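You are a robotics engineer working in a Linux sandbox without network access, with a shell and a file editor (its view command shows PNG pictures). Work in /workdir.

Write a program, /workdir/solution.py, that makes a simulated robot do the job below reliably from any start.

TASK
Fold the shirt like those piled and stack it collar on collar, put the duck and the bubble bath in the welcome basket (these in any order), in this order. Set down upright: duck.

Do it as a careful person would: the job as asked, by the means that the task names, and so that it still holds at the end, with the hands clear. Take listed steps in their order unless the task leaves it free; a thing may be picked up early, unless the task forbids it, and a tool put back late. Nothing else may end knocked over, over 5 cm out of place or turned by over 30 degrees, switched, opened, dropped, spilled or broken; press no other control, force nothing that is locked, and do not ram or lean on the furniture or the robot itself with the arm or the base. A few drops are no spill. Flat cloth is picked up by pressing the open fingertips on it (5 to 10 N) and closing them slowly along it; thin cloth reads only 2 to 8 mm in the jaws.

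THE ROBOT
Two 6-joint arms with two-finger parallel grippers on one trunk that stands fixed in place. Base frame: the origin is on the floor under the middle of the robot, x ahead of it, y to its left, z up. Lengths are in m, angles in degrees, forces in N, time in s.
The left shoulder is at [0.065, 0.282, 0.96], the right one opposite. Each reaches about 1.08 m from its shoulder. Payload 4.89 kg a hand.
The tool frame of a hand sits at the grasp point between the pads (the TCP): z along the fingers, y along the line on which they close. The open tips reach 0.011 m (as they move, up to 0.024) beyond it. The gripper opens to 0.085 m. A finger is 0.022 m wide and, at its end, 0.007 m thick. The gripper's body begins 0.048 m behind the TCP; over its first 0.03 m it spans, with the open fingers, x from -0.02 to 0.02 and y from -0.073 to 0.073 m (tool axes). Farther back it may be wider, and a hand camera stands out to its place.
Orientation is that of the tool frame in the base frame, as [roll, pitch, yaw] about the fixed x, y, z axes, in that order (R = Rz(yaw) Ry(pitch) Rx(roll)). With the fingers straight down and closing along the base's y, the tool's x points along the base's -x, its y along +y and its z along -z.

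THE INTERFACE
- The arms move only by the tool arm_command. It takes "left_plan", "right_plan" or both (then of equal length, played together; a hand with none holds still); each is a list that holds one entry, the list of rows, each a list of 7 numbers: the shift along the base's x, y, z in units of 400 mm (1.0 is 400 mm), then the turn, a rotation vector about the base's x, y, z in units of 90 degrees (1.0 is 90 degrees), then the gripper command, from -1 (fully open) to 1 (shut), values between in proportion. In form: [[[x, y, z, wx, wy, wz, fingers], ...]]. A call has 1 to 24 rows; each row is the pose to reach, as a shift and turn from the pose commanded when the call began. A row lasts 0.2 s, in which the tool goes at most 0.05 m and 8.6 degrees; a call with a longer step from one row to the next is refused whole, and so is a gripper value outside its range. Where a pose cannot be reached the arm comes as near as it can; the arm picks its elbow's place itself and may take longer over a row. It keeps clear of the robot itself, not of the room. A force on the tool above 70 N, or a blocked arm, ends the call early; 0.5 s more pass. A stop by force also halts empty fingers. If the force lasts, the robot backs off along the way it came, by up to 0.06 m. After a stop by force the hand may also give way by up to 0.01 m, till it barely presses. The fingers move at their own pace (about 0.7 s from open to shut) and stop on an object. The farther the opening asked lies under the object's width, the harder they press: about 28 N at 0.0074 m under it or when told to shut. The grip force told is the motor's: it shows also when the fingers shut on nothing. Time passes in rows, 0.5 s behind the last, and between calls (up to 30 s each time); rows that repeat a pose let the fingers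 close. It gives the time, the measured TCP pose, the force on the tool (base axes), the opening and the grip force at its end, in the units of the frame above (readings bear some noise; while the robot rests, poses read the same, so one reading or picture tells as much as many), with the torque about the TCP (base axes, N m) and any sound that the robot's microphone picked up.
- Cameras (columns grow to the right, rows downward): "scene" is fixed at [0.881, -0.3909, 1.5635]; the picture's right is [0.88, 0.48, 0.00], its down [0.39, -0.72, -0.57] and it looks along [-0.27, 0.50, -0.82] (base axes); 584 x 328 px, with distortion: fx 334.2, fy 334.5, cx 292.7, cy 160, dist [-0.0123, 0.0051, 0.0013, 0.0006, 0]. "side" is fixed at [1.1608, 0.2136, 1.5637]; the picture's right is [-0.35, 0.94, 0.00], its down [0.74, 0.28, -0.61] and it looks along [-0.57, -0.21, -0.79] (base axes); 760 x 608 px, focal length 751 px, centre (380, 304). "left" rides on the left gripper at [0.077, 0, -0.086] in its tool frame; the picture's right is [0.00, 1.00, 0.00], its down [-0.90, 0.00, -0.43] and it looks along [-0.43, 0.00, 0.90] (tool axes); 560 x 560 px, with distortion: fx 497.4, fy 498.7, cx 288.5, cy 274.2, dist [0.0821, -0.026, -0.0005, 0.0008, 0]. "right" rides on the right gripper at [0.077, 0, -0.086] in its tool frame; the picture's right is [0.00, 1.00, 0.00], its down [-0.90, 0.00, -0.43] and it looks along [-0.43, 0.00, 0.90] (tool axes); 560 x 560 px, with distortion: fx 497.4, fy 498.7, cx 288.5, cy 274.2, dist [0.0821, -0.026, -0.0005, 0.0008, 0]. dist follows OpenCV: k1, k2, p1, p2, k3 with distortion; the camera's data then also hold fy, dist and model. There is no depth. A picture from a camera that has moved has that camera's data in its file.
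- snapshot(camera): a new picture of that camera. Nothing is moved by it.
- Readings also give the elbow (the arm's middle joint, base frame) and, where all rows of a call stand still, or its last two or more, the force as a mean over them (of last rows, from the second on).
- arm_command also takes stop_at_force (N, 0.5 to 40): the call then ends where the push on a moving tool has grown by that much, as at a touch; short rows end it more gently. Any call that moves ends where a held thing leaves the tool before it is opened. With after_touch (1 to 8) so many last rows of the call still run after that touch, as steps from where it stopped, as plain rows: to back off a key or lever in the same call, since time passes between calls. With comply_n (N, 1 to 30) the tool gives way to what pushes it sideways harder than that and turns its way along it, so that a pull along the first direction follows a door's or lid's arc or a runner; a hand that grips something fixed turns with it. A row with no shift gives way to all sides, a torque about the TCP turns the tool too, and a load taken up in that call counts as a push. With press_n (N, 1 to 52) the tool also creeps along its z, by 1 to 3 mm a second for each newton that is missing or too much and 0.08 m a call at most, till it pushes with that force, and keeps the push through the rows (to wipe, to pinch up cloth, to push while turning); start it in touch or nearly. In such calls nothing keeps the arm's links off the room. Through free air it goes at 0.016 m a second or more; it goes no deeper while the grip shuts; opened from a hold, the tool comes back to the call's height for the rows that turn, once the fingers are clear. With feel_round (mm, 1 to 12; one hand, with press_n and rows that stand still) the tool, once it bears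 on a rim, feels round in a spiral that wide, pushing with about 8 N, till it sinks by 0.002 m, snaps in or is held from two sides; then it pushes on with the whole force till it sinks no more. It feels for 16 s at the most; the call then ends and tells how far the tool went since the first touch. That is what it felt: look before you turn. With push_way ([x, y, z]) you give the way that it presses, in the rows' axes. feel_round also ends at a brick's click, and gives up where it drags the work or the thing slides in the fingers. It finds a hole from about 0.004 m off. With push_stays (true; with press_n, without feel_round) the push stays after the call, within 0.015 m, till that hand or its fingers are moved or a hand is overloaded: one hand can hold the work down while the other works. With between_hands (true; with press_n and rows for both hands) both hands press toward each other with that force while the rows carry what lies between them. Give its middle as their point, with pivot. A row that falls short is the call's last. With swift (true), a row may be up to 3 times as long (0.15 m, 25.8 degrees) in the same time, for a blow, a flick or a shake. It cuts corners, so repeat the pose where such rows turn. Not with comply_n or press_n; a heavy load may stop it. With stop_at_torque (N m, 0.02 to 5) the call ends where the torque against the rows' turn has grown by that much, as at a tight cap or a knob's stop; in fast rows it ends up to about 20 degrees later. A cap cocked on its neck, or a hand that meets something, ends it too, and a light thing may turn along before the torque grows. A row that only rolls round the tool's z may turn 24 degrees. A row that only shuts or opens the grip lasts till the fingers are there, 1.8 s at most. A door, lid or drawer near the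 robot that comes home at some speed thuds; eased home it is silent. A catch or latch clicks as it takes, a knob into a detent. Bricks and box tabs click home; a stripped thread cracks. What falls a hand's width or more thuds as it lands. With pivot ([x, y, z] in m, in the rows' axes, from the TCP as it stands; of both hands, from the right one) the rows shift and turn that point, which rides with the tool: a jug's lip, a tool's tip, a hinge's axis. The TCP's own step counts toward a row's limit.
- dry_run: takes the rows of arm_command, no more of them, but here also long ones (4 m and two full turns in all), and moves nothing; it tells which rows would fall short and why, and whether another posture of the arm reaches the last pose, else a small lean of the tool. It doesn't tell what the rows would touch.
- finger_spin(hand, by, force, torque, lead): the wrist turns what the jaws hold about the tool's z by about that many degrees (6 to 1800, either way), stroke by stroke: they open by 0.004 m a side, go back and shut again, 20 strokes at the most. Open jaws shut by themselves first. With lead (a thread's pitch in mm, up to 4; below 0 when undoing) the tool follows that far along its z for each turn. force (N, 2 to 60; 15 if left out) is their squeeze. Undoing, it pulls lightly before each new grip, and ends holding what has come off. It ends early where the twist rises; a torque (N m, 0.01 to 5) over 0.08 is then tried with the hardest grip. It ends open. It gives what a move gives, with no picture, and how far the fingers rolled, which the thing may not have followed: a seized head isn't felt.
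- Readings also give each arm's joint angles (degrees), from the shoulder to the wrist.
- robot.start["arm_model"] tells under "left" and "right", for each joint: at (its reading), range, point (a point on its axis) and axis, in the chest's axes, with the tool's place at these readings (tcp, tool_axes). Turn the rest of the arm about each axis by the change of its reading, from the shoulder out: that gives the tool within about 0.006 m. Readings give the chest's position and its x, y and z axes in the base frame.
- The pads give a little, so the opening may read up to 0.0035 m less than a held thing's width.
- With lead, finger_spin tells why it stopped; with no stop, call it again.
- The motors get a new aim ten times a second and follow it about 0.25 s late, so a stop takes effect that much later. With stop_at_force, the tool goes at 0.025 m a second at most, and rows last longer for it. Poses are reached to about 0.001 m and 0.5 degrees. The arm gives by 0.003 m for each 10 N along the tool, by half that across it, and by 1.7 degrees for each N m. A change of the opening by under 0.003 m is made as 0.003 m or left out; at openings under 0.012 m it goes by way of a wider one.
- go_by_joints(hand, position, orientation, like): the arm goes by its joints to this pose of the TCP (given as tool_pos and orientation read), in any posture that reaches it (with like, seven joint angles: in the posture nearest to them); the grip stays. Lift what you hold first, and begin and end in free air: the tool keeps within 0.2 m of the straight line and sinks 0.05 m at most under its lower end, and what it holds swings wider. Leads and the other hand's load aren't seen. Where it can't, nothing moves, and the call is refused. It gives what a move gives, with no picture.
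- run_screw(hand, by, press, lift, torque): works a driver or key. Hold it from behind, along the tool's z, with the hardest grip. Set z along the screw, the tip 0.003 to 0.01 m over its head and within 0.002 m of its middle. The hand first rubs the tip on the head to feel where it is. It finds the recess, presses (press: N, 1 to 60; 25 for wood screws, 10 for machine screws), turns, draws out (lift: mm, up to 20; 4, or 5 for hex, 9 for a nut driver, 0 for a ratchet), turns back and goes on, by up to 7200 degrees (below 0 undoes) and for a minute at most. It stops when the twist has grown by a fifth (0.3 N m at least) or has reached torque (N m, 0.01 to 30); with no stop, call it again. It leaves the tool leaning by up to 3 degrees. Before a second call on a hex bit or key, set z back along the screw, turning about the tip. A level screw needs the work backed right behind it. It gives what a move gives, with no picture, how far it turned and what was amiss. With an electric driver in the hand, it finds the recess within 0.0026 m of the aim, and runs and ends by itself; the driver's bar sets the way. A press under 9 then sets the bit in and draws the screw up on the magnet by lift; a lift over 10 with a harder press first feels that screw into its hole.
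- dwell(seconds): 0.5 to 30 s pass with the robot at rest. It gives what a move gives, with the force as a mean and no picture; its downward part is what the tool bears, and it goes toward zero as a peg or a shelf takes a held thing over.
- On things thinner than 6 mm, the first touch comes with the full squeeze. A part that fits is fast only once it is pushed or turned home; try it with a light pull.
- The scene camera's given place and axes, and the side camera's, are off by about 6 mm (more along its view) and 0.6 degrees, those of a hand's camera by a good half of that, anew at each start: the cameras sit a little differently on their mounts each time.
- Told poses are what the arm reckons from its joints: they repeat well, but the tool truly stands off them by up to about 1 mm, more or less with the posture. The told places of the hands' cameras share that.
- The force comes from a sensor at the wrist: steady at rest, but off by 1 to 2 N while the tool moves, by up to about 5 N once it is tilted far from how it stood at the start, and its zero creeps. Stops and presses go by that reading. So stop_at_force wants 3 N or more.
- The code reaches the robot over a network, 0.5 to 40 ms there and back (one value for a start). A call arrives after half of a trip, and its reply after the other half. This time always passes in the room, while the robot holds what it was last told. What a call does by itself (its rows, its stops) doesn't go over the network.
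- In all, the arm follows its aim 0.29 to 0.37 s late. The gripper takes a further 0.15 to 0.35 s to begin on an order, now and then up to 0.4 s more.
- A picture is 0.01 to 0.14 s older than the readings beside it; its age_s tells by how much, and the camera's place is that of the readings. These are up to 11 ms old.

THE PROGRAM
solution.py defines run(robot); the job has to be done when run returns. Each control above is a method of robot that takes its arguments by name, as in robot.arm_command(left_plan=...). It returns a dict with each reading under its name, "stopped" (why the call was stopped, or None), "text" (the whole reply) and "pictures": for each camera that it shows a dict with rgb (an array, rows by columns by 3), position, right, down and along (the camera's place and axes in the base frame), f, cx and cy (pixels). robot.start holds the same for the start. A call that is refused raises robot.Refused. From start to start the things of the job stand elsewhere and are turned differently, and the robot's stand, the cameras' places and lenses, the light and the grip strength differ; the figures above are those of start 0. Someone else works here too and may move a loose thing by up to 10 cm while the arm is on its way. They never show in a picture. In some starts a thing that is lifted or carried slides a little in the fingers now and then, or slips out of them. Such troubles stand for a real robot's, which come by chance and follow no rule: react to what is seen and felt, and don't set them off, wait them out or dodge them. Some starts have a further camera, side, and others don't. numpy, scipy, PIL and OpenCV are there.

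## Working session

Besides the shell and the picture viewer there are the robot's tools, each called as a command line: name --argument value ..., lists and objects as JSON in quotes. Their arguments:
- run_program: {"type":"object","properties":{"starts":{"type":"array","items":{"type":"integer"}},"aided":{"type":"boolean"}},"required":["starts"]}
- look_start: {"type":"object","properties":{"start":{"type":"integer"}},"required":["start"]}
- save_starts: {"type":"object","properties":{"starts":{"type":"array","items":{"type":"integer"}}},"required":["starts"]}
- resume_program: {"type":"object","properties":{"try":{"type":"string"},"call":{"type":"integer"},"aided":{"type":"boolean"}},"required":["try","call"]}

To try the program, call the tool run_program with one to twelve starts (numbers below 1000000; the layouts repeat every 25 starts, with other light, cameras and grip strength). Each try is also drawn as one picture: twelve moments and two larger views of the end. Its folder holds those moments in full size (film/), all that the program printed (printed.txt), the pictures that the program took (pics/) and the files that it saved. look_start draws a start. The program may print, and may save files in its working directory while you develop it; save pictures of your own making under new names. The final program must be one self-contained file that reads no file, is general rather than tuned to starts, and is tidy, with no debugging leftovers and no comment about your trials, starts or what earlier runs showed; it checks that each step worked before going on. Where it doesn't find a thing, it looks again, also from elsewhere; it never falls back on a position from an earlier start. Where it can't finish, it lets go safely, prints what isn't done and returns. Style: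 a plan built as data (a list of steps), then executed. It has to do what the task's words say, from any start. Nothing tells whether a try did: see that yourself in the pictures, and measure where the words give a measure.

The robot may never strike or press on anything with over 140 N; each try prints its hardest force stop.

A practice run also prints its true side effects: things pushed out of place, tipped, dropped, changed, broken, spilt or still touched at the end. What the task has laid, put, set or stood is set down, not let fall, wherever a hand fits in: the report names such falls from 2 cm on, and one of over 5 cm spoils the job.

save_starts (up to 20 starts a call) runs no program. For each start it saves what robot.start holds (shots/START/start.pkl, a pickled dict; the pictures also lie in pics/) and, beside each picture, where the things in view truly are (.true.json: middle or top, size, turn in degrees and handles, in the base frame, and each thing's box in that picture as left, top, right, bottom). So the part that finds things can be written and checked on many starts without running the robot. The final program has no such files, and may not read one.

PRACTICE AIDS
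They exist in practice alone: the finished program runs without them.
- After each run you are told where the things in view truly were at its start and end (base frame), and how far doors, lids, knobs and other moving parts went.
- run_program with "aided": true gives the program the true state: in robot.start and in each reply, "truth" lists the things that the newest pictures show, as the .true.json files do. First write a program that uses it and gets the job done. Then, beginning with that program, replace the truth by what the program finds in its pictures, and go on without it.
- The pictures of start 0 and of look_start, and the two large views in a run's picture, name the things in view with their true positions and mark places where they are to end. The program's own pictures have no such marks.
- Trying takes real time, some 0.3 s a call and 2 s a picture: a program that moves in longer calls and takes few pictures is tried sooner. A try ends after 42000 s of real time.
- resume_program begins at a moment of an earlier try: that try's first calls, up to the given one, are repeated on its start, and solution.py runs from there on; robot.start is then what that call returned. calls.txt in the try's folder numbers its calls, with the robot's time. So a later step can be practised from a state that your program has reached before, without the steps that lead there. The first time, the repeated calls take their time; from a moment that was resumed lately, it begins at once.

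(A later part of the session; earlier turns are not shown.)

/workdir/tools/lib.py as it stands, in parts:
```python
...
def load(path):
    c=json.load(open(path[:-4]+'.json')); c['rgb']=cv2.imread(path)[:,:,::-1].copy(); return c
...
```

View /workdir/v/a.png

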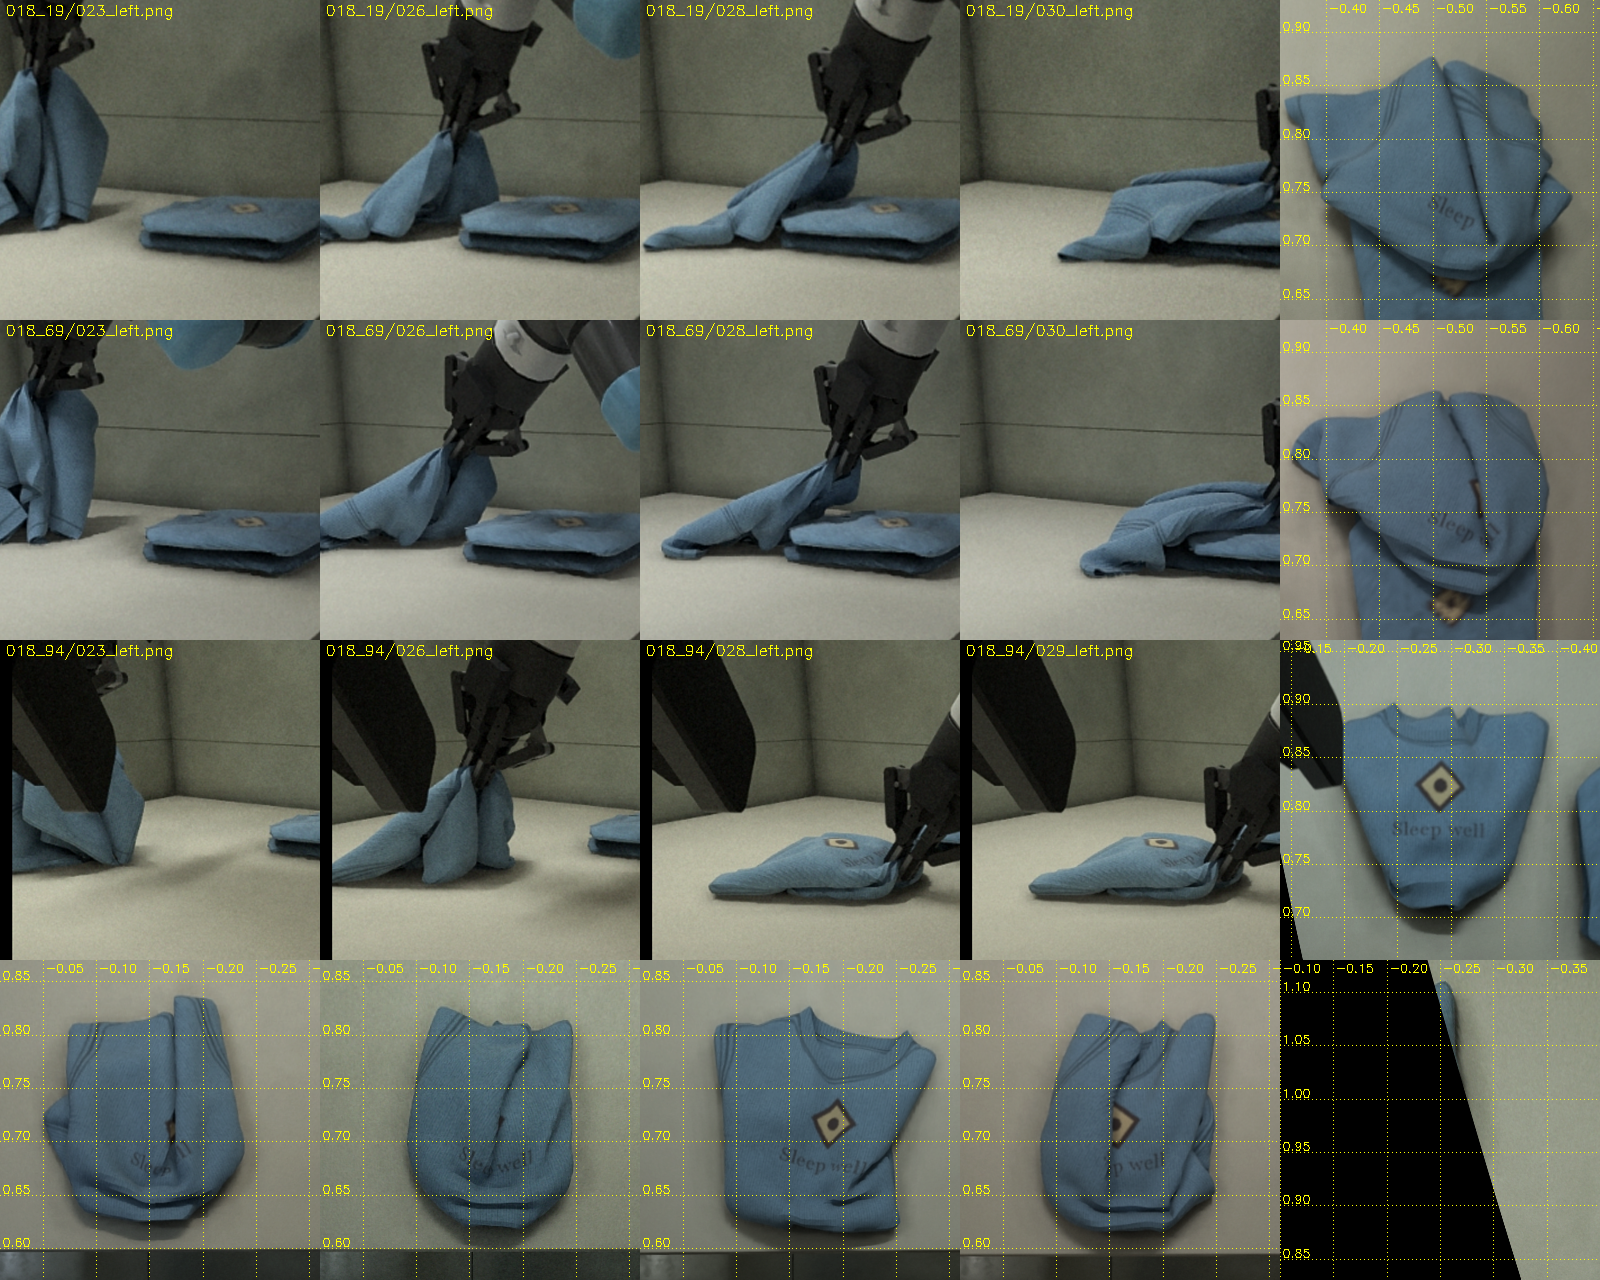

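```bash
cd /workdir && ls && ls runs | tail -30 && cat exp/base.py && cat exp/common.py && cat exp/see.py && cat exp/slay.py && cat tools/mk.sh tools/q.sh
```

```text
__pycache__
exp
pics
q
runs
shots
solution.py
start0
tools
v
011_start244
011_start269
011_start294
011_start44
011_start69
011_start94
012_start119
012_start144
012_start169
012_start19
012_start194
012_start219
012_start244
012_start44
012_start69
012_start94
013_start194
014_start194
015_start194
016_start194
017_start194
018_start119
018_start144
018_start169
018_start19
018_start194
018_start219
018_start44
018_start69
018_start94
import time, pickle
import numpy as np, cv2
from scipy.spatial.transform import Rotation as Rot, Slerp

def rpy(a): return Rot.from_euler('xyz', a, degrees=True)
DOWN = rpy([180, 0, 180])
def ori(yaw=0., tilt=0., head=0.):
    """fingers down, turned by yaw; then tips leaned by tilt toward heading head"""
    h = np.radians(head)
    return Rot.from_rotvec(np.radians(tilt)*np.array([np.sin(h), -np.cos(h), 0]))*Rot.from_euler('z', yaw, degrees=True)*DOWN
def gval(w): return float(np.clip(1-2*w/0.085, -1, 1))

class Bot:
    def __init__(s, robot):
        s.r = robot; s.last = robot.start; s.n = 0
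        s.p = {}; s.R = {}; s.w = {}
        for h in ('left', 'right'):
            s.sync(h); w = s.last[h+'_width']; s.w[h] = 0.085 if w > 0.083 else (0. if s.last[h+'_gripper_force'] > 5 else w)
        s.t0 = time.time()
    def sync(s, h):
        s.p[h] = np.array(s.last[h+'_tool_pos'], float); s.R[h] = rpy(s.last[h+'_orientation'])
    def pos(s, h): return np.array(s.last[h+'_tool_pos'])
    def say(s, tag, hs=('left', 'right')):
        L = s.last
        print(f"[{tag}] t={L['time_s']} real={time.time()-s.t0:.0f}  ", *[f"{h[0]} p={L[h+'_tool_pos']} F={L[h+'_ft_force']} w={L[h+'_width']} g={L[h+'_gripper_force']}" for h in hs], flush=True)
    def rows(s, tracks, **kw):
        n = len(next(iter(tracks.values())))
        for a in range(0, n, 24):
            plans = {}
            for h, tr in tracks.items():
                plans[h+'_plan'] = [[[*map(float, (p-s.p[h])/0.4), *map(float, (R*s.R[h].inv()).as_rotvec()/(np.pi/2)), gval(w)] for p, R, w in tr[a:a+24]]]
            s.last = s.r.arm_command(**plans, **kw)
            for h, tr in tracks.items():
                s.p[h], s.R[h], s.w[h] = tr[a:a+24][-1]
                if s.last['stopped'] or 'press_n' in kw: s.sync(h)
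                elif np.linalg.norm(s.pos(h)-s.p[h]) > 0.006: print('SHORT', h, np.round(s.pos(h)-s.p[h], 3)); s.sync(h)
            if s.last['stopped']:
                if 'as was asked' not in s.last['stopped']: print('STOPPED', s.last['time_s'], s.last['stopped'][11:80])
                return False
        return True
    def move(s, step=0.045, turn=8., hold=0, **kw):
        """kw: left=[(p,R,w),...] waypoints, None keeps"""
        ways = {h: kw.pop(h) for h in ('left', 'right') if h in kw}
        ways = {h: (w if isinstance(w, list) else [w]) for h, w in ways.items()}
        cur = {h: (s.p[h], s.R[h], s.w[h]) for h in ways}; tracks = {h: [] for h in ways}
        for k in range(len(next(iter(ways.values())))):
            nxt = {}; n = 1
            for h in ways:
                p, R, w = (list(ways[h][k])+[None, None])[:3]
                nxt[h] = (cur[h][0] if p is None else np.array(p, float), cur[h][1] if R is None else R, cur[h][2] if w is None else w)
                n = max(n, int(np.ceil(np.linalg.norm(nxt[h][0]-cur[h][0])/step-1e-6)), int(np.ceil(np.degrees((nxt[h][1]*cur[h][1].inv()).magnitude())/turn-1e-6)))
            for h in ways:
                rv = (nxt[h][1]*cur[h][1].inv()).as_rotvec()
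                for i in range(1, n+1):
                    u = i/n
                    tracks[h].append((cur[h][0]+u*(nxt[h][0]-cur[h][0]), Rot.from_rotvec(u*rv)*cur[h][1], cur[h][2]+u*(nxt[h][2]-cur[h][2])))
            cur = nxt
        for h in ways: tracks[h] += [tracks[h][-1]]*hold
        return s.rows(tracks, **kw)
    def grip(s, n=1, **kw):
        hs = {h: kw.pop(h) for h in ('left', 'right') if h in kw}
        return s.rows({h: [(s.p[h], s.R[h], s.w[h]+(w-s.w[h])*(i+1)/n) for i in range(n)] for h, w in hs.items()}, **kw)
    def snap(s, *cams):
        out = [s.r.snapshot(camera=c) for c in cams]
        for o in out:
            for t in o.get('truth', []) or []:
                if t.get('name') == 'blue sleep shirt' and o is out[-1]: s.shirt = t
        return out

Z = np.array([0, 0, 1.]); TZ = 0.74
def shirt_frame(robot):
    t = [t for t in robot.start['truth'] if t['name'] == 'blue sleep shirt'][0]
    oc = np.array(t['own_corners']); hem = (oc[0]+oc[1])/2; a = np.array(t['neck'])-hem; a[2] = 0; a /= np.linalg.norm(a); hem[2] = TZ
    return hem, a, np.cross(Z, a), np.degrees(np.arctan2(a[1], a[0]))
def variant(robot, table):
    key = {0.6135: 18, 0.6884: 7, 0.6368: 8, 0.541: 22, 0.631: 1, 0.5516: 3, 0.5557: 5, 0.621: 6, 0.5384: 9, 0.5389: 10, 0.6176: 15, 0.5837: 20, 0.5999: 0, 0.6333: 16}
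    x = robot.start['left_tool_pos'][0]
    return table[key[min(key, key=lambda k: abs(k-x))]]
def pinch(b, spots, w=0.025, n=6):
    """spots: hand -> (point on the surface, R)"""
    b.move(**{h: (p+0.036*Z, R, w) for h, (p, R) in spots.items()})
    for h, (p, R) in spots.items():
        b.move(step=0.005, stop_at_force=4, **{h: (p+0.005*Z,)})
    b.rows({h: [(b.p[h], b.R[h], w)]*2+[(b.p[h], b.R[h], w*(1-(i+1)/n)) for i in range(n)] for h in spots}, press_n=7, push_way=[0, 0, -1]); print('w', [b.last[h+'_width'] for h in spots])
    for h in spots: b.R[h] = spots[h][1]
def about(axis, deg): return Rot.from_rotvec(np.radians(deg)*np.asarray(axis, float))
def edge_grip(yaw, skew, pitch):
    """tool that holds the bundle's near edge; pitch 0: bundle level, 90: hanging"""
    flat = about([0, 1, 0], -90)*about([1, 0, 0], -skew)*ori(90)
    return about(Z, yaw)*about([0, 1, 0], pitch)*flat
def look_at(eye, target, hint):
    """tool pose that puts the hand camera at eye, looking at target; hint: about where the camera sits from the tool axis"""
    v = np.array(target, float)-eye; v /= np.linalg.norm(v)
    u = np.array(hint, float); u -= (u@v)*v; u /= np.linalg.norm(u)
    x, z = 0.903*u-0.43*v, 0.43*u+0.903*v
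    R = Rot.from_matrix(np.array([x, np.cross(z, x), z]).T)
    return np.array(eye)-R.apply([0.077, 0, -0.086]), R
def pop():
    import os, glob
    for f in sorted(glob.glob('/workdir/q/*.todo')):
        try: os.rename(f, f[:-5]+'.done')
        except OSError: continue
        v = eval(open(f[:-5]+'.done').read()); print(v); return v

def project(c, P):
    P = np.asarray(P, float); q = (P.reshape(-1, 3)-c['position'])@np.array([c['right'], c['down'], c['along']]).T
    D = c.get('dist', [0]*5); z = np.maximum(q[:, 2], 1e-3); x = q[:, 0]/z; y = q[:, 1]/z; r = np.minimum(x*x+y*y, 1.5)
    k = 1+D[0]*r+D[1]*r*r
    u = x*k+2*D[2]*x*y+D[3]*(r+2*x*x); v = y*k+D[2]*(r+2*y*y)+2*D[3]*x*y
    return np.stack([c['f']*u+c['cx'], c.get('fy', c['f'])*v+c['cy']], -1).reshape(P.shape[:-1]+(2,))
def rect_of(pic, near, z, half=0.2, res=0.001):
    xs = np.arange(near[0]-half, near[0]+half, res); ys = np.arange(near[1]-half, near[1]+half, res)
    uv = project(pic, np.stack(np.broadcast_arrays(xs[:, None], ys[None, :], z), -1)).astype(np.float32)
    im = cv2.remap(np.asarray(pic['rgb']), uv[..., 0], uv[..., 1], cv2.INTER_LINEAR).astype(np.float32)+4
    m = ((np.log(im[..., 2]/im[..., 0]) > 0.22) & (im.sum(-1) > 52)).astype(np.uint8)
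    n, lab, st, ce = cv2.connectedComponentsWithStats(m); k = lab[len(xs)//2, len(ys)//2] or 1+np.argmax(st[1:, 4])
    cn = max(cv2.findContours((lab == k).astype(np.uint8), 0, 1)[0], key=len)[:, 0]
    P = np.c_[xs[cn[:, 1]], ys[cn[:, 0]]]
    best = None
    for d in np.arange(-44, 45, 0.5):
        a = np.array([np.cos(np.radians(d)), np.sin(np.radians(d))]); Q = P@np.array([a, [-a[1], a[0]]]).T
        lo, hi = Q.min(0), Q.max(0); sc = np.minimum(np.minimum(Q-lo, hi-Q).min(1), 0.02).mean()
        if best is None or sc < best[0]: best = (sc, d, (lo+hi)/2@np.array([a, [-a[1], a[0]]]), hi-lo)
    print('rect', np.round(best[2], 3), best[1], np.round(best[3], 3), 'fill %.2f' % (cv2.contourArea(cn)*res*res/np.prod(best[3])))
    return np.r_[best[2], TZ], best[1], best[3]
def axes(yaw):
    a = np.array([np.cos(np.radians(yaw)), np.sin(np.radians(yaw)), 0]); return a, np.cross(Z, a)

def slay(b, robot, e=0.03, hr=0.21, de=0.0, dh=0.0, w=0.025, shift=(-0.01, 0.03), off=0.092):
    hem, a, l, yaw = shirt_frame(robot)
    PL, PR = hem+0.025*a+off*l, hem+0.355*a+off*l
    RL, RR = ori(yaw, 20, yaw), ori(yaw, 30, yaw)
    b.move(left=(PL+0.2*Z, RL, w), right=(PR+0.15*Z, RR, w))
    pinch(b, {'left': (PL, RL), 'right': (PR, RR)}, w, n=2)
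    c = hem+shift[1]*l+shift[0]*a
    def at(s, h, lean=0, ds=0, dh=0):
        return dict(left=(c+0.025*a+s*l+h*Z, Rot.from_rotvec(-np.radians(lean)*a)*RL), right=(c+0.355*a+(s+ds)*l+(h+dh)*Z, RR))
    def path(*pts): return {h: [at(*p)[h] for p in pts] for h in ('left', 'right')}
    b.move(step=0.03, **path((0.07, 0.18, 10), (0.05, 0.335, 20)))
    b.move(step=0.025, **path((-0.09-e, hr, 20, -de, dh), (-0.02, 0.125, 20), (0.085, 0.033, 20)))
    b.grip(left=0.03, right=0.03)
    b.move(step=0.02, **at(0.11, 0.08, 20))
    return c, a, l, yaw
#!/bin/bash
cd /workdir
python3 - > exp/keys.py <<'P'
import pickle,glob
K={}
for f in glob.glob('shots/*/start.pkl'):
    d=pickle.load(open(f,'rb')); K[int(f.split('/')[1])]=tuple(d['left_tool_pos'])
print('KEYS =',K)
print('''def start_no(robot):
    p = np.array(robot.start['left_tool_pos']); return min(KEYS, key=lambda k: np.abs(p-KEYS[k]).sum())''')
P
cat exp/base.py exp/keys.py "$@" > solution.py; python3 -m py_compile solution.py && date
#!/bin/bash
rm -f /workdir/q/*; i=10; for v in "$@"; do echo "dict($v)" > /workdir/q/$i.todo; i=$((i+1)); done
```

View /workdir/start0/pics/000_scene.png

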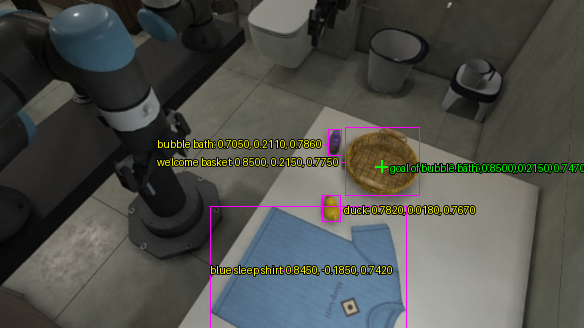

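View /workdir/start0/pics/000_side.png

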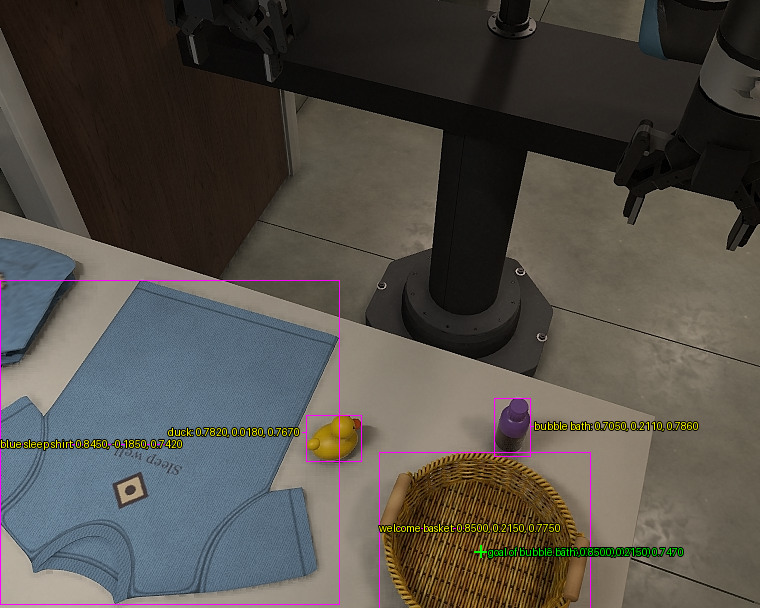

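```bash
cd /workdir && ls shots/19 shots/19/pics; python3 -c "
import json,glob
seen=set()
for f in sorted(glob.glob('shots/19/pics/*.true.json')):
    d=json.load(open(f))
    for t in (d if isinstance(d,list) else d.get('things',d)):
        if t['name'] in seen: continue
        seen.add(t['name']); print(json.dumps(t))
"; cat exp/e6.py; echo ------; cat exp/e7.py; echo -----; cat exp/e8.py; cat tools/lib.py; cat tools/layouts.py; python3 tools/layouts.py
```

```text
shots/19:
pics
start.pkl

shots/19/pics:
000_left.json
000_left.png
000_left.true.json
000_right.json
000_right.png
000_right.true.json
000_scene.json
000_scene.png
000_scene.true.json
000_side.json
000_side.png
000_side.true.json
{"name": "blue sleep shirt", "centre": [0.845, -0.185, 0.742], "corners": [[0.938, 0.049, 0.743], [0.635, -0.041, 0.742], [0.645, -0.342, 0.743], [0.954, -0.411, 0.743]], "top_z": 0.748, "own_corners": [[0.635, -0.041, 0.742], [0.645, -0.342, 0.743], [0.954, -0.411, 0.743], [0.938, 0.049, 0.743]], "lies_open": 1.0, "neck": [1.025, -0.179, 0.742], "box": [-3, 399, 25, 458]}
{"name": "duck", "centre": [0.694, 0.272, 0.767], "size": [0.045, 0.062, 0.054], "yaw": 102.0, "tilt": 0, "foot_top_z": [0.74, 0.793], "box": [208, 230, 257, 304]}
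{"name": "welcome basket", "top": [0.85, 0.215, 0.747], "size": [0.132, 0.132], "yaw": 0.0}
{"name": "bubble bath", "centre": [0.656, 0.198, 0.786], "size": [0.034, 0.034, 0.092], "yaw": 6.0, "tilt": 0, "foot_top_z": [0.74, 0.832], "box": [107, 201, 171, 271]}

def run(robot):
    b = Bot(robot); no = start_no(robot)
    V = {19: dict(h=0.07, df=0.03), 44: dict(h=0.10, df=0.06), 69: dict(h=0.13, df=0.08), 94: dict(h=0.16, df=0.08),
         119: dict(h=0.10, df=0.06, st=0.048), 144: dict(h=0.13, df=0.08, st=0.048), 169: dict(h=0.13, df=0.02, w=0.025), 194: dict(h=0.10, df=0.06, g=0.072, w=0.025),
         219: dict(h=0.06, df=0.03, g=0, w=0.05), 244: dict(h=0.09, df=0.05, g=0, w=0.05), 269: dict(h=0.09, df=0.05, g=0, w=0.08), 294: dict(h=0.12, df=0.07, g=0, w=0.08)}[no]
    h, df, g, w, st = V['h'], V['df'], V.get('g', 0.062), V.get('w', 0.04), V.get('st', 0.025)
    c, a, l, yaw = slay(b, robot, shift=(-0.01, 0.03))
    b.move(left=([0.55, 0.2, 1.0], DOWN, 0.085), right=([0.70, c[1], 1.15], ori(0, 0), 0.085))
    b.snap('right')
    M = c+0.195*a
    if g:
        H = {'left': (g, ori(yaw-90, 20, yaw-90)), 'right': (-g, ori(yaw+90, 20, yaw+90))}
        b.move(left=(M+g*l+0.25*Z+[-0.1, 0.1, 0], H['left'][1], w), right=(M-g*l+0.15*Z, H['right'][1], w))
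        b.move(left=(M+g*l+0.12*Z,))
    else:
        H = {'right': (0, ori(yaw+90))}
        b.move(right=(M+0.12*Z, H['right'][1], w))
    pinch(b, {k: (M+s*l+0.005*Z, R) for k, (s, R) in H.items()}, w, n=2)
    def at(x, z, pitch=0):
        return {k: (M+x*a+(z+0.015)*Z+s*l, about(l, -pitch)*R) for k, (s, R) in H.items()}
    def path(*pts): return {k: [at(*p)[k] for p in pts] for k in H}
    L = 0.19; xp = df-(L-h); xt = xp-np.sqrt(L*L-h*h)
    pts = [(df*0.3, h*0.6), (df, h), (xp, h, 10), (xt*0.8+xp*0.2, h*0.9, 30), (xp-L, 0.045, 35), (xp-L-0.02, 0.02, 35)]
    if st > 0.03: b.move(step=st, **path(*pts))
    else:
        b.move(step=st, **path(*pts[:3])); b.snap('side', 'scene')
        b.move(step=st, **path(*pts[3:]))
    b.snap('side')
    b.grip(**{k: 0.04 for k in H})
    b.move(step=0.03, **path((xp-L-0.07, 0.08, 35)))
    if g: b.move(left=([0.5, 0.25, 0.95], None, 0.085), right=([0.5, -0.2, 0.95], None, 0.085))
    b.move(right=([0.60, c[1], 1.08], ori(0), 0.085))
    b.snap('side', 'scene', 'right')
------

def run(robot):
    b = Bot(robot); no = start_no(robot)
    V = {19: dict(), 44: dict(lean=0), 69: dict(h=0.15), 94: dict(h=0.115), 119: dict(w=0.055), 144: dict(st=0.048), 169: dict(w=0.085, lean=15, h=0.175),
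         194: dict(lean=0, h=0.175, pile=0), 219: dict(g=0.062, w=0.04, h=0.185, st=0.048, pile=0), 244: dict(g=0.062, w=0.06, h=0.175, pile=0)}[no]
    h, g, w, st, lean, pile = V.get('h', 0.2), V.get('g', 0), V.get('w', 0.08), V.get('st', 0.025), V.get('lean', 25), V.get('pile', 1)
    c, a, l, yaw = slay(b, robot, hr=0.215, dh=0.015)
    b.move(left=([0.55, 0.2, 1.0], DOWN, 0.085), right=([0.70, c[1], 1.15], ori(0, 0), 0.085))
    b.snap('right')
    M = c+0.195*a+0.005*l; yaw += 1.5; a = about(Z, 1.5).apply(a); l = np.cross(Z, a)
    if g:
        H = {'left': (g, ori(yaw-90, 25, yaw-90)), 'right': (-g, ori(yaw+90, 15, yaw+90))}
        b.move(left=(M+g*l+0.2*Z+[-0.1, 0.1, 0], H['left'][1], w), right=(M-g*l+0.15*Z, H['right'][1], w))
        b.move(left=(M+g*l+0.12*Z,))
    else:
        H = {'right': (0, ori(yaw+90, lean, yaw-90))}
        b.move(right=(M+0.12*Z, H['right'][1], w))
    pinch(b, {k: (M+s*l+0.005*Z, R) for k, (s, R) in H.items()}, w, n=2)
    def path(*pts): return {k: [(p+s*l+0.015*Z, about(l, -pitch)*R) for p, pitch in pts] for k, (s, R) in H.items()}
    if pile:
        P = np.array([0.768, -0.507, TZ]); Rp = ori(2+90, 25, 2-90); ax = np.array([1, 0.035, 0])
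        up = [(M+[0.02, 0, h*0.6], H['right'][1]), (M+[0.03, -0.03, h+0.015], about(l, -10)*H['right'][1])]
        far = 0.1+0.06+max(0, 0.17-h)
        over = [(P+far*ax+[0, 0.12, h+0.015], about(l, -20)*Rp), (P+far*ax+[0, 0, h+0.015], about(l, -20)*Rp)]
        down = [(P+0.05*ax+[0, 0, max(h, 0.16)+0.015], about(l, -20)*Rp), (P-0.03*ax+[0, 0, 0.13], about(l, -30)*Rp), (P-0.085*ax+[0, 0, 0.075], about(l, -40)*Rp)]
        if st > 0.03: b.move(step=st, right=up+over+down)
        else:
            b.move(step=st, right=up); b.snap('side', 'scene')
            b.move(step=st, right=over); b.snap('side', 'scene')
            b.move(step=st, right=down)
        b.snap('side'); b.grip(right=0.04)
        b.move(step=0.03, right=(P-0.15*ax+[0, 0, 0.14],))
        b.move(right=([0.66, -0.42, 1.07], ori(0, 15, -90), 0.085))
    else:
        pts = [(M+[0.01, 0, h*0.6], 0), (M+[0.02, 0, h], 5), (M+[-0.07, 0, h*0.85], 20), (M+[-0.15, 0, 0.08], 30), (M+[-0.2, 0, 0.025], 35)]
        if st > 0.03: b.move(step=st, **path(*pts))
        else:
            b.move(step=st, **path(*pts[:2])); b.snap('side', 'scene')
            b.move(step=st, **path(*pts[2:]))
        b.snap('side'); b.grip(**{k: 0.04 for k in H})
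        b.move(step=0.03, **path((M+[-0.26, 0, 0.08], 35)))
        if g: b.move(left=([0.5, 0.25, 0.95], None, 0.085), right=([0.5, -0.2, 0.95], None, 0.085))
        b.move(right=([0.62, c[1], 1.08], ori(0), 0.085))
    b.snap('side', 'scene', 'right')
-----

def run(robot):
    b = Bot(robot)
    C, yaw, size = rect_of(b.snap('right')[0]['pictures']['right'], [0.7, -0.15], 0.757)
    P = np.array([0.768, -0.507, TZ]); py = 2.; ax, lx = axes(py)
    G = P+0.225*ax
    a, l = axes(yaw); off = 0.01*a-0.015*l
    R = ori(135+yaw, 33, -45+yaw)
    b.move(right=(C+off+0.1*Z, R, 0.085))
    b.move(right=(C+off+0.06*Z,)); b.move(step=0.005, stop_at_force=4, right=(C+off+0.01*Z,)); b.say('touch', ['right']); b.snap('side')
    z = b.p['right'][2]; T = about(Z, py-yaw)
    mid = np.array([G[0], -0.33, z]); end = G+T.apply(off); end[2] = z
    b.move(step=0.025, right=[(mid, T*R), (end, T*R)], press_n=4, push_way=[0, 0, -1]); b.say('slid', ['right']); b.snap('side', 'scene')
    b.move(right=(b.p['right']+0.08*Z,))
    b.move(right=([0.84, -0.42, 1.07], ori(0, 20, -45)))
    C, yaw, size = rect_of(b.snap('right')[0]['pictures']['right'], G+0.04*ax, 0.757, half=0.15)
import json,pickle,numpy as np,cv2
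from scipy.spatial.transform import Rotation as Rot
def load(path):
    c=json.load(open(path[:-4]+'.json')); c['rgb']=cv2.imread(path)[:,:,::-1].copy(); return c
def KD(c): return np.array([[c['f'],0,c['cx']],[0,c.get('fy',c['f']),c['cy']],[0,0,1.]]),np.array(c.get('dist',[0]*5),float)
def axes(c): return np.array([c['right'],c['down'],c['along']])
def proj(c,P):
    P=np.asarray(P,float); q=(P.reshape(-1,3)-c['position'])@axes(c).T
    K,D=KD(c); z=np.maximum(q[:,2],1e-3); x=q[:,0]/z;y=q[:,1]/z; r=np.minimum(x*x+y*y,1.5)
    k=1+D[0]*r+D[1]*r*r
    u=x*k+2*D[2]*x*y+D[3]*(r+2*x*x); v=y*k+D[2]*(r+2*y*y)+2*D[3]*x*y
    return np.stack([K[0,0]*u+K[0,2],K[1,1]*v+K[1,2]],-1).reshape(P.shape[:-1]+(2,))
def ray(c,uv):
    K,D=KD(c); n=cv2.undistortPoints(np.asarray(uv,float).reshape(-1,1,2),K,D).reshape(-1,2)
    return np.c_[n,np.ones(len(n))]@axes(c)
def back(c,uv,z):
    d=ray(c,uv); p=np.array(c['position']); return p+d*((z-p[2])/d[:,2])[:,None]
def ortho(c,x0,x1,y0,y1,z,res=0.001):
    xs=np.arange(x1,x0,-res); ys=np.arange(y1,y0,-res)
    P=np.stack(np.broadcast_arrays(xs[:,None],ys[None,:],z),-1)
    uv=proj(c,P).astype(np.float32)
    return cv2.remap(c['rgb'],uv[...,0],uv[...,1],cv2.INTER_LINEAR)
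def grid(im,x0,x1,y0,y1,res=0.001,st=0.05):
    im=im.copy()
    for x in np.arange(np.ceil(x0/st)*st,x1,st):
        r=int(round((x1-x)/res)); im[r:r+1,::4]=(255,255,0); cv2.putText(im,f'{x:.2f}',(2,r-2),0,0.4,(255,255,0),1)
    for y in np.arange(np.ceil(y0/st)*st,y1,st):
        r=int(round((y1-y)/res)); im[::4,r:r+1]=(255,255,0); cv2.putText(im,f'{y:.2f}',(r+2,12),0,0.4,(255,255,0),1)
    return im
class Arm:
    def __init__(s,m,chest=(0,0,0.96)):
        k=[0,1,3,4,5,6]
        s.at=np.radians(m['at'])[k]; s.pt=np.array(m['point'])[k]+chest; s.ax=np.array(m['axis'])[k]; s.ax/=np.linalg.norm(s.ax,axis=1)[:,None]
        s.rng=np.radians(m['range'])[k]; s.tcp=np.array(m['tcp'])+chest; s.R0=Rot.from_matrix(np.array(m['tool_axes']).T).as_matrix()
    def fk(s,q):
        R=np.eye(3);t=np.zeros(3);P=[];A=[]
        for i in range(6):
            P.append(R@s.pt[i]+t);A.append(R@s.ax[i])
            r=cv2.Rodrigues(s.ax[i]*(q[i]-s.at[i]))[0]; t=t+R@(s.pt[i]-r@s.pt[i]); R=R@r
        return R@s.tcp+t,R@s.R0,np.array(P),np.array(A)
    def ik(s,p,R,q=None,n=60):
        q=s.at.copy() if q is None else q.copy(); R=R.as_matrix()
        for _ in range(n):
            t,M,P,A=s.fk(q); e=np.r_[p-t,0.3*cv2.Rodrigues(R@M.T)[0].ravel()]
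            if np.linalg.norm(e)<1e-4: break
            J=np.r_[np.cross(A,t-P).T,0.3*A.T]
            dq=J.T@np.linalg.solve(J@J.T+1e-4*np.eye(6),e); m=np.abs(dq).max()
            q=np.clip(q+dq*min(1,0.3/m),s.rng[:,0],s.rng[:,1])
        return q,np.linalg.norm(e)
def arms(i=0):
    d=pickle.load(open(f'/workdir/shots/{i}/start.pkl','rb')); return {h:Arm(d['arm_model'][h]) for h in('left','right')}
def ori(yaw=0., tilt=0., head=0.):
    h = np.radians(head)
    return Rot.from_rotvec(np.radians(tilt)*np.array([np.sin(h), -np.cos(h), 0]))*Rot.from_euler('z', yaw, degrees=True)*Rot.from_euler('xyz',[180,0,180],degrees=True)
import json,glob,pickle,numpy as np
def things(i):
    T={}
    for f in glob.glob(f'/workdir/shots/{i}/pics/*.true.json'):
        for t in json.load(open(f))['things']:
            if 'centre' in t: T[(t['name'],round(t['centre'][2],2))]=t
    return T
if __name__=='__main__':
  for i in range(25):
    T=things(i); g=lambda n:[t for k,t in sorted(T.items()) if k[0]==n]
    s=g('blue sleep shirt')[0]; xs,ys=s['centre'][:2]
    uv=lambda t:f"({t['centre'][0]-xs+0.245:.2f},{t['centre'][1]-ys:+.2f})"
    p=g('folded blue sleep shirt')
    print(i,xs,ys,'duck',uv(g('duck')[0]),'bot',uv(g('bubble bath')[0]),'pile',[(uv(t),t['yaw']) for t in p])
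0 0.845 -0.185 duck (0.18,+0.20) bot (0.10,+0.40) pile []
1 0.895 -0.335 duck (0.09,+0.45) bot (0.07,+0.34) pile [('(0.15,-0.32)', -84.0), ('(0.14,-0.32)', -82.0)]
2 0.895 -0.335 duck (0.09,+0.44) bot (0.11,+0.29) pile []
3 0.895 -0.235 duck (0.09,+0.38) bot (0.14,+0.25) pile []
4 0.845 -0.185 duck (0.09,+0.36) bot (0.24,+0.25) pile []
5 0.895 -0.235 duck (0.08,+0.26) bot (0.09,+0.43) pile []
6 0.895 -0.285 duck (0.09,+0.31) bot (0.06,+0.47) pile [('(0.18,-0.34)', -94.0), ('(0.17,-0.34)', -91.0)]
7 0.845 -0.135 duck (0.06,+0.19) bot (0.10,+0.48) pile []
8 0.845 -0.235 duck (0.07,+0.41) bot (0.10,+0.24) pile []
9 0.895 -0.235 duck (0.10,+0.49) bot (0.14,+0.18) pile []
10 0.845 -0.285 duck (0.08,+0.47) bot (0.08,+0.32) pile [('(0.16,-0.34)', -72.0)]
11 0.895 -0.285 duck (0.06,+0.26) bot (0.05,+0.45) pile [('(0.15,-0.35)', -86.0), ('(0.14,-0.35)', -83.0)]
12 0.845 -0.185 duck (0.06,+0.43) bot (0.04,+0.35) pile []
13 0.895 -0.335 duck (0.01,+0.42) bot (0.07,+0.29) pile []
14 0.845 -0.185 duck (0.09,+0.45) bot (0.07,+0.18) pile []
15 0.895 -0.185 duck (0.09,+0.42) bot (0.07,+0.32) pile []
16 0.895 -0.135 duck (0.10,+0.35) bot (0.09,+0.51) pile []
17 0.895 -0.285 duck (0.09,+0.47) bot (0.15,+0.26) pile []
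18 0.845 -0.185 duck (0.08,+0.45) bot (0.09,+0.28) pile [('(0.18,-0.33)', -92.0), ('(0.17,-0.33)', -90.0)]
19 0.845 -0.185 duck (0.09,+0.46) bot (0.06,+0.38) pile []
20 0.845 -0.335 duck (0.06,+0.49) bot (0.09,+0.37) pile []
21 0.895 -0.285 duck (0.20,+0.21) bot (0.10,+0.43) pile []
22 0.845 -0.285 duck (0.06,+0.47) bot (0.20,+0.23) pile []
23 0.895 -0.285 duck (0.07,+0.49) bot (0.08,+0.41) pile []
24 0.895 -0.285 duck (0.05,+0.42) bot (0.17,+0.21) pile [('(0.17,-0.34)', -89.0), ('(0.17,-0.33)', -87.0)]
```

```bash
cd /workdir && ls runs/012_start194 runs/012_start194/pics runs/012_start194/film; cat runs/012_start194/printed.txt; cat runs/012_start194/calls.txt | cut -c1-150; cat tools/mont.py tools/top.py tools/crop.py tools/seq.py
```

```text
runs/012_start194:
calls.txt
film
film.png
pics
printed.txt
solution.py

runs/012_start194/film:
00_0s.png
01_6s.png
02_16s.png
03_24s.png
04_29s.png
05_36s.png
06_36s.png
07_43s.png
08_45s.png
09_51s.png
10_55s.png
11_55s.png

runs/012_start194/pics:
000_left.json
000_left.png
000_right.json
000_right.png
000_scene.json
000_scene.png
000_side.json
000_side.png
015_right.json
015_right.png
023_side.json
023_side.png
024_scene.json
024_scene.png
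026_side.json
026_side.png
031_side.json
031_side.png
032_scene.json
032_scene.png
033_right.json
033_right.png
w [0.0032, 0.0038]
w [0.0066]
1 3.8 s arm_command
2 6.2 s arm_command
3 7.6 s arm_command
4 9.0 s arm_command
5 16.1 s arm_command
6 19.2 s arm_command
7 24.0 s arm_command
8 25.5 s arm_command
9 26.8 s arm_command
10 29.4 s arm_command
11 29.5 s snapshot
12 33.2 s arm_command
13 34.3 s arm_command
14 36.1 s arm_command
15 43.2 s arm_command
16 45.4 s arm_command
17 45.4 s snapshot
18 45.4 s snapshot
19 48.5 s arm_command
20 48.5 s snapshot
21 50.0 s arm_command
22 51.3 s arm_command
23 54.6 s arm_command
24 54.6 s snapshot
25 54.6 s snapshot
26 54.7 s snapshot
import sys,cv2,numpy as np
def mont(files,out,cols=4,w=480,label=True):
    ims=[]
    for f in files:
        im=cv2.imread(f) if isinstance(f,str) else f
        h=int(im.shape[0]*w/im.shape[1]); im=cv2.resize(im,(w,h),interpolation=cv2.INTER_AREA)
        if label and isinstance(f,str): cv2.putText(im,f[-28:],(4,14),0,0.45,(0,255,255),1)
        ims.append(im)
    H=max(i.shape[0] for i in ims); rows=(len(ims)+cols-1)//cols
    o=np.zeros((rows*H,cols*w,3),np.uint8)
    for k,i in enumerate(ims): o[k//cols*H:k//cols*H+i.shape[0],k%cols*w:(k%cols+1)*w]=i
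    cv2.imwrite(out,o)
if __name__=='__main__':
    mont(sys.argv[4:],sys.argv[1],int(sys.argv[2]),int(sys.argv[3]))
import sys,glob
sys.path.insert(0,'/workdir/tools')
from lib import *
from mont import mont
def blue(im):
    f=im.astype(np.float32)+4; return (np.log(f[...,2]/f[...,0])>0.22)&(im.sum(-1)>40)
def view(path,z=0.75,half=0.25,res=0.001,centre=None):
    c=load(path)
    if centre is None:
        m=blue(c['rgb']).astype(np.uint8); n,lab,st,ce=cv2.connectedComponentsWithStats(m); k=1+np.argmax(st[1:,4]); ys,xs=np.nonzero(lab==k)
        P=back(c,np.c_[xs,ys][::20],z); centre=(P.min(0)+P.max(0))/2
    b=(centre[0]-half,centre[0]+half,centre[1]-half,centre[1]+half)
    return ortho(c,*b,z,res),b
if __name__=='__main__':
    ims=[]; half=float(sys.argv[1]); z=float(sys.argv[2])
    for p in sys.argv[3:]:
        if not p.endswith('.png'): p=sorted(glob.glob(p+'/pics/*right.png'))[-1]
        res=half/250; im,b=view(p,z,half,res); m=blue(im).astype(np.uint8)
        n,lab,st,ce=cv2.connectedComponentsWithStats(m); k=1+np.argmax(st[1:,4]); cn=max(cv2.findContours((lab==k).astype(np.uint8),0,1)[0],key=len)
        r=cv2.minAreaRect(cn); im=np.clip(im*(150/np.percentile(im,90)),0,255).astype(np.uint8); im=grid(im,*b,res)
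        cv2.polylines(im,[np.int32(cv2.boxPoints(r))],True,(255,0,0),1)
        t=f"{p.split('/')[1]} {r[1][0]*res:.3f}x{r[1][1]*res:.3f} fill {cv2.contourArea(cn)/r[1][0]/r[1][1]:.2f}"; print(t)
        cv2.putText(im,t,(40,490),0,0.55,(255,255,255),2); ims.append(im[:500,:500,::-1].copy())
    mont(ims,'/workdir/v/a.png',min(4,len(ims)),500)
import sys,glob; sys.path.insert(0,'/workdir/tools')
from lib import *
from mont import mont
def crop(p,P,half=0.26,S=400):
    c=load(p); uv=proj(c,[P])[0]; r=c['f']*half/np.linalg.norm(np.array(c['position'])-P); k=S/2/r
    M=np.array([[k,0,S/2-uv[0]*k],[0,k,S/2-uv[1]*k]]); im=cv2.warpAffine(c['rgb'],M,(S,S),flags=cv2.INTER_CUBIC)
    if 'left' in p: im=im[::-1,::-1].copy()
    im=np.clip(im*(170/max(20,np.percentile(im,92))),0,255).astype(np.uint8); cv2.putText(im,p[5:].replace('/pics','').replace('start',''),(5,15),0,0.5,(255,255,0),1); return im[:,:,::-1].copy()
if __name__=='__main__':
    P=np.array(eval(sys.argv[1])); half=float(sys.argv[2]); cols=int(sys.argv[3])
    mont([crop(p,P,half) for p in sys.argv[4:]],'/workdir/v/a.png',cols,400)
import sys,glob; sys.path.insert(0,'/workdir/tools')
from lib import *
from mont import mont
from crop import crop
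from top import view
# seq.py "[x,y,z]" half n runs...: last n left pictures and the last top view of each run
P=np.array(eval(sys.argv[1])); half=float(sys.argv[2]); n=int(sys.argv[3]); ims=[]; S=320
for r in sys.argv[4:]:
    f=sorted(glob.glob(r+'/pics/*left.png'))[-n:]; f=[f[0]]*(n-len(f))+f
    ims+=[crop(p,P,half,S) for p in f]
    im,b=view(sorted(glob.glob(r+'/pics/*right.png'))[-1],0.80,0.15,0.3/S,P)
    im=np.clip(im*(150/np.percentile(im,90)),0,255).astype(np.uint8); ims.append(grid(im,*b,0.3/S)[:S,:S,::-1].copy())
mont(ims,'/workdir/v/a.png',n+1,S)
```

```bash
cd /workdir && python3 tools/mont.py v/a.png 3 560 runs/012_start194/pics/015_right.png runs/012_start194/pics/023_side.png runs/012_start194/pics/026_side.png runs/012_start194/pics/033_right.png runs/012_start19/pics/033_right.png runs/012_start194/film/11_55s.png; ls runs/012_start19/pics
```

```text
000_left.json
000_left.png
000_right.json
000_right.png
000_scene.json
000_scene.png
000_side.json
000_side.png
015_right.json
015_right.png
023_side.json
023_side.png
024_scene.json
024_scene.png
026_side.json
026_side.png
027_scene.json
027_scene.png
029_side.json
029_side.png
034_side.json
034_side.png
035_scene.json
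035_scene.png
036_right.json
036_right.png[ WARN:0@0.051] global loadsave.cpp:275 findDecoder imread_('runs/012_start19/pics/033_right.png'): can't open/read file: check file path/integrity
Traceback (most recent call last):
  File "/workdir/tools/mont.py", line 14, in <module>
    mont(sys.argv[4:],sys.argv[1],int(sys.argv[2]),int(sys.argv[3]))
    ~~~~^^^^^^^^^^^^^^^^^^^^^^^^^^^^^^^^^^^^^^^^^^^^^^^^^^^^^^^^^^^^
  File "/workdir/tools/mont.py", line 6, in mont
    h=int(im.shape[0]*w/im.shape[1]); im=cv2.resize(im,(w,h),interpolation=cv2.INTER_AREA)
          ^^^^^^^^
AttributeError: 'NoneType' object has no attribute 'shape'
```

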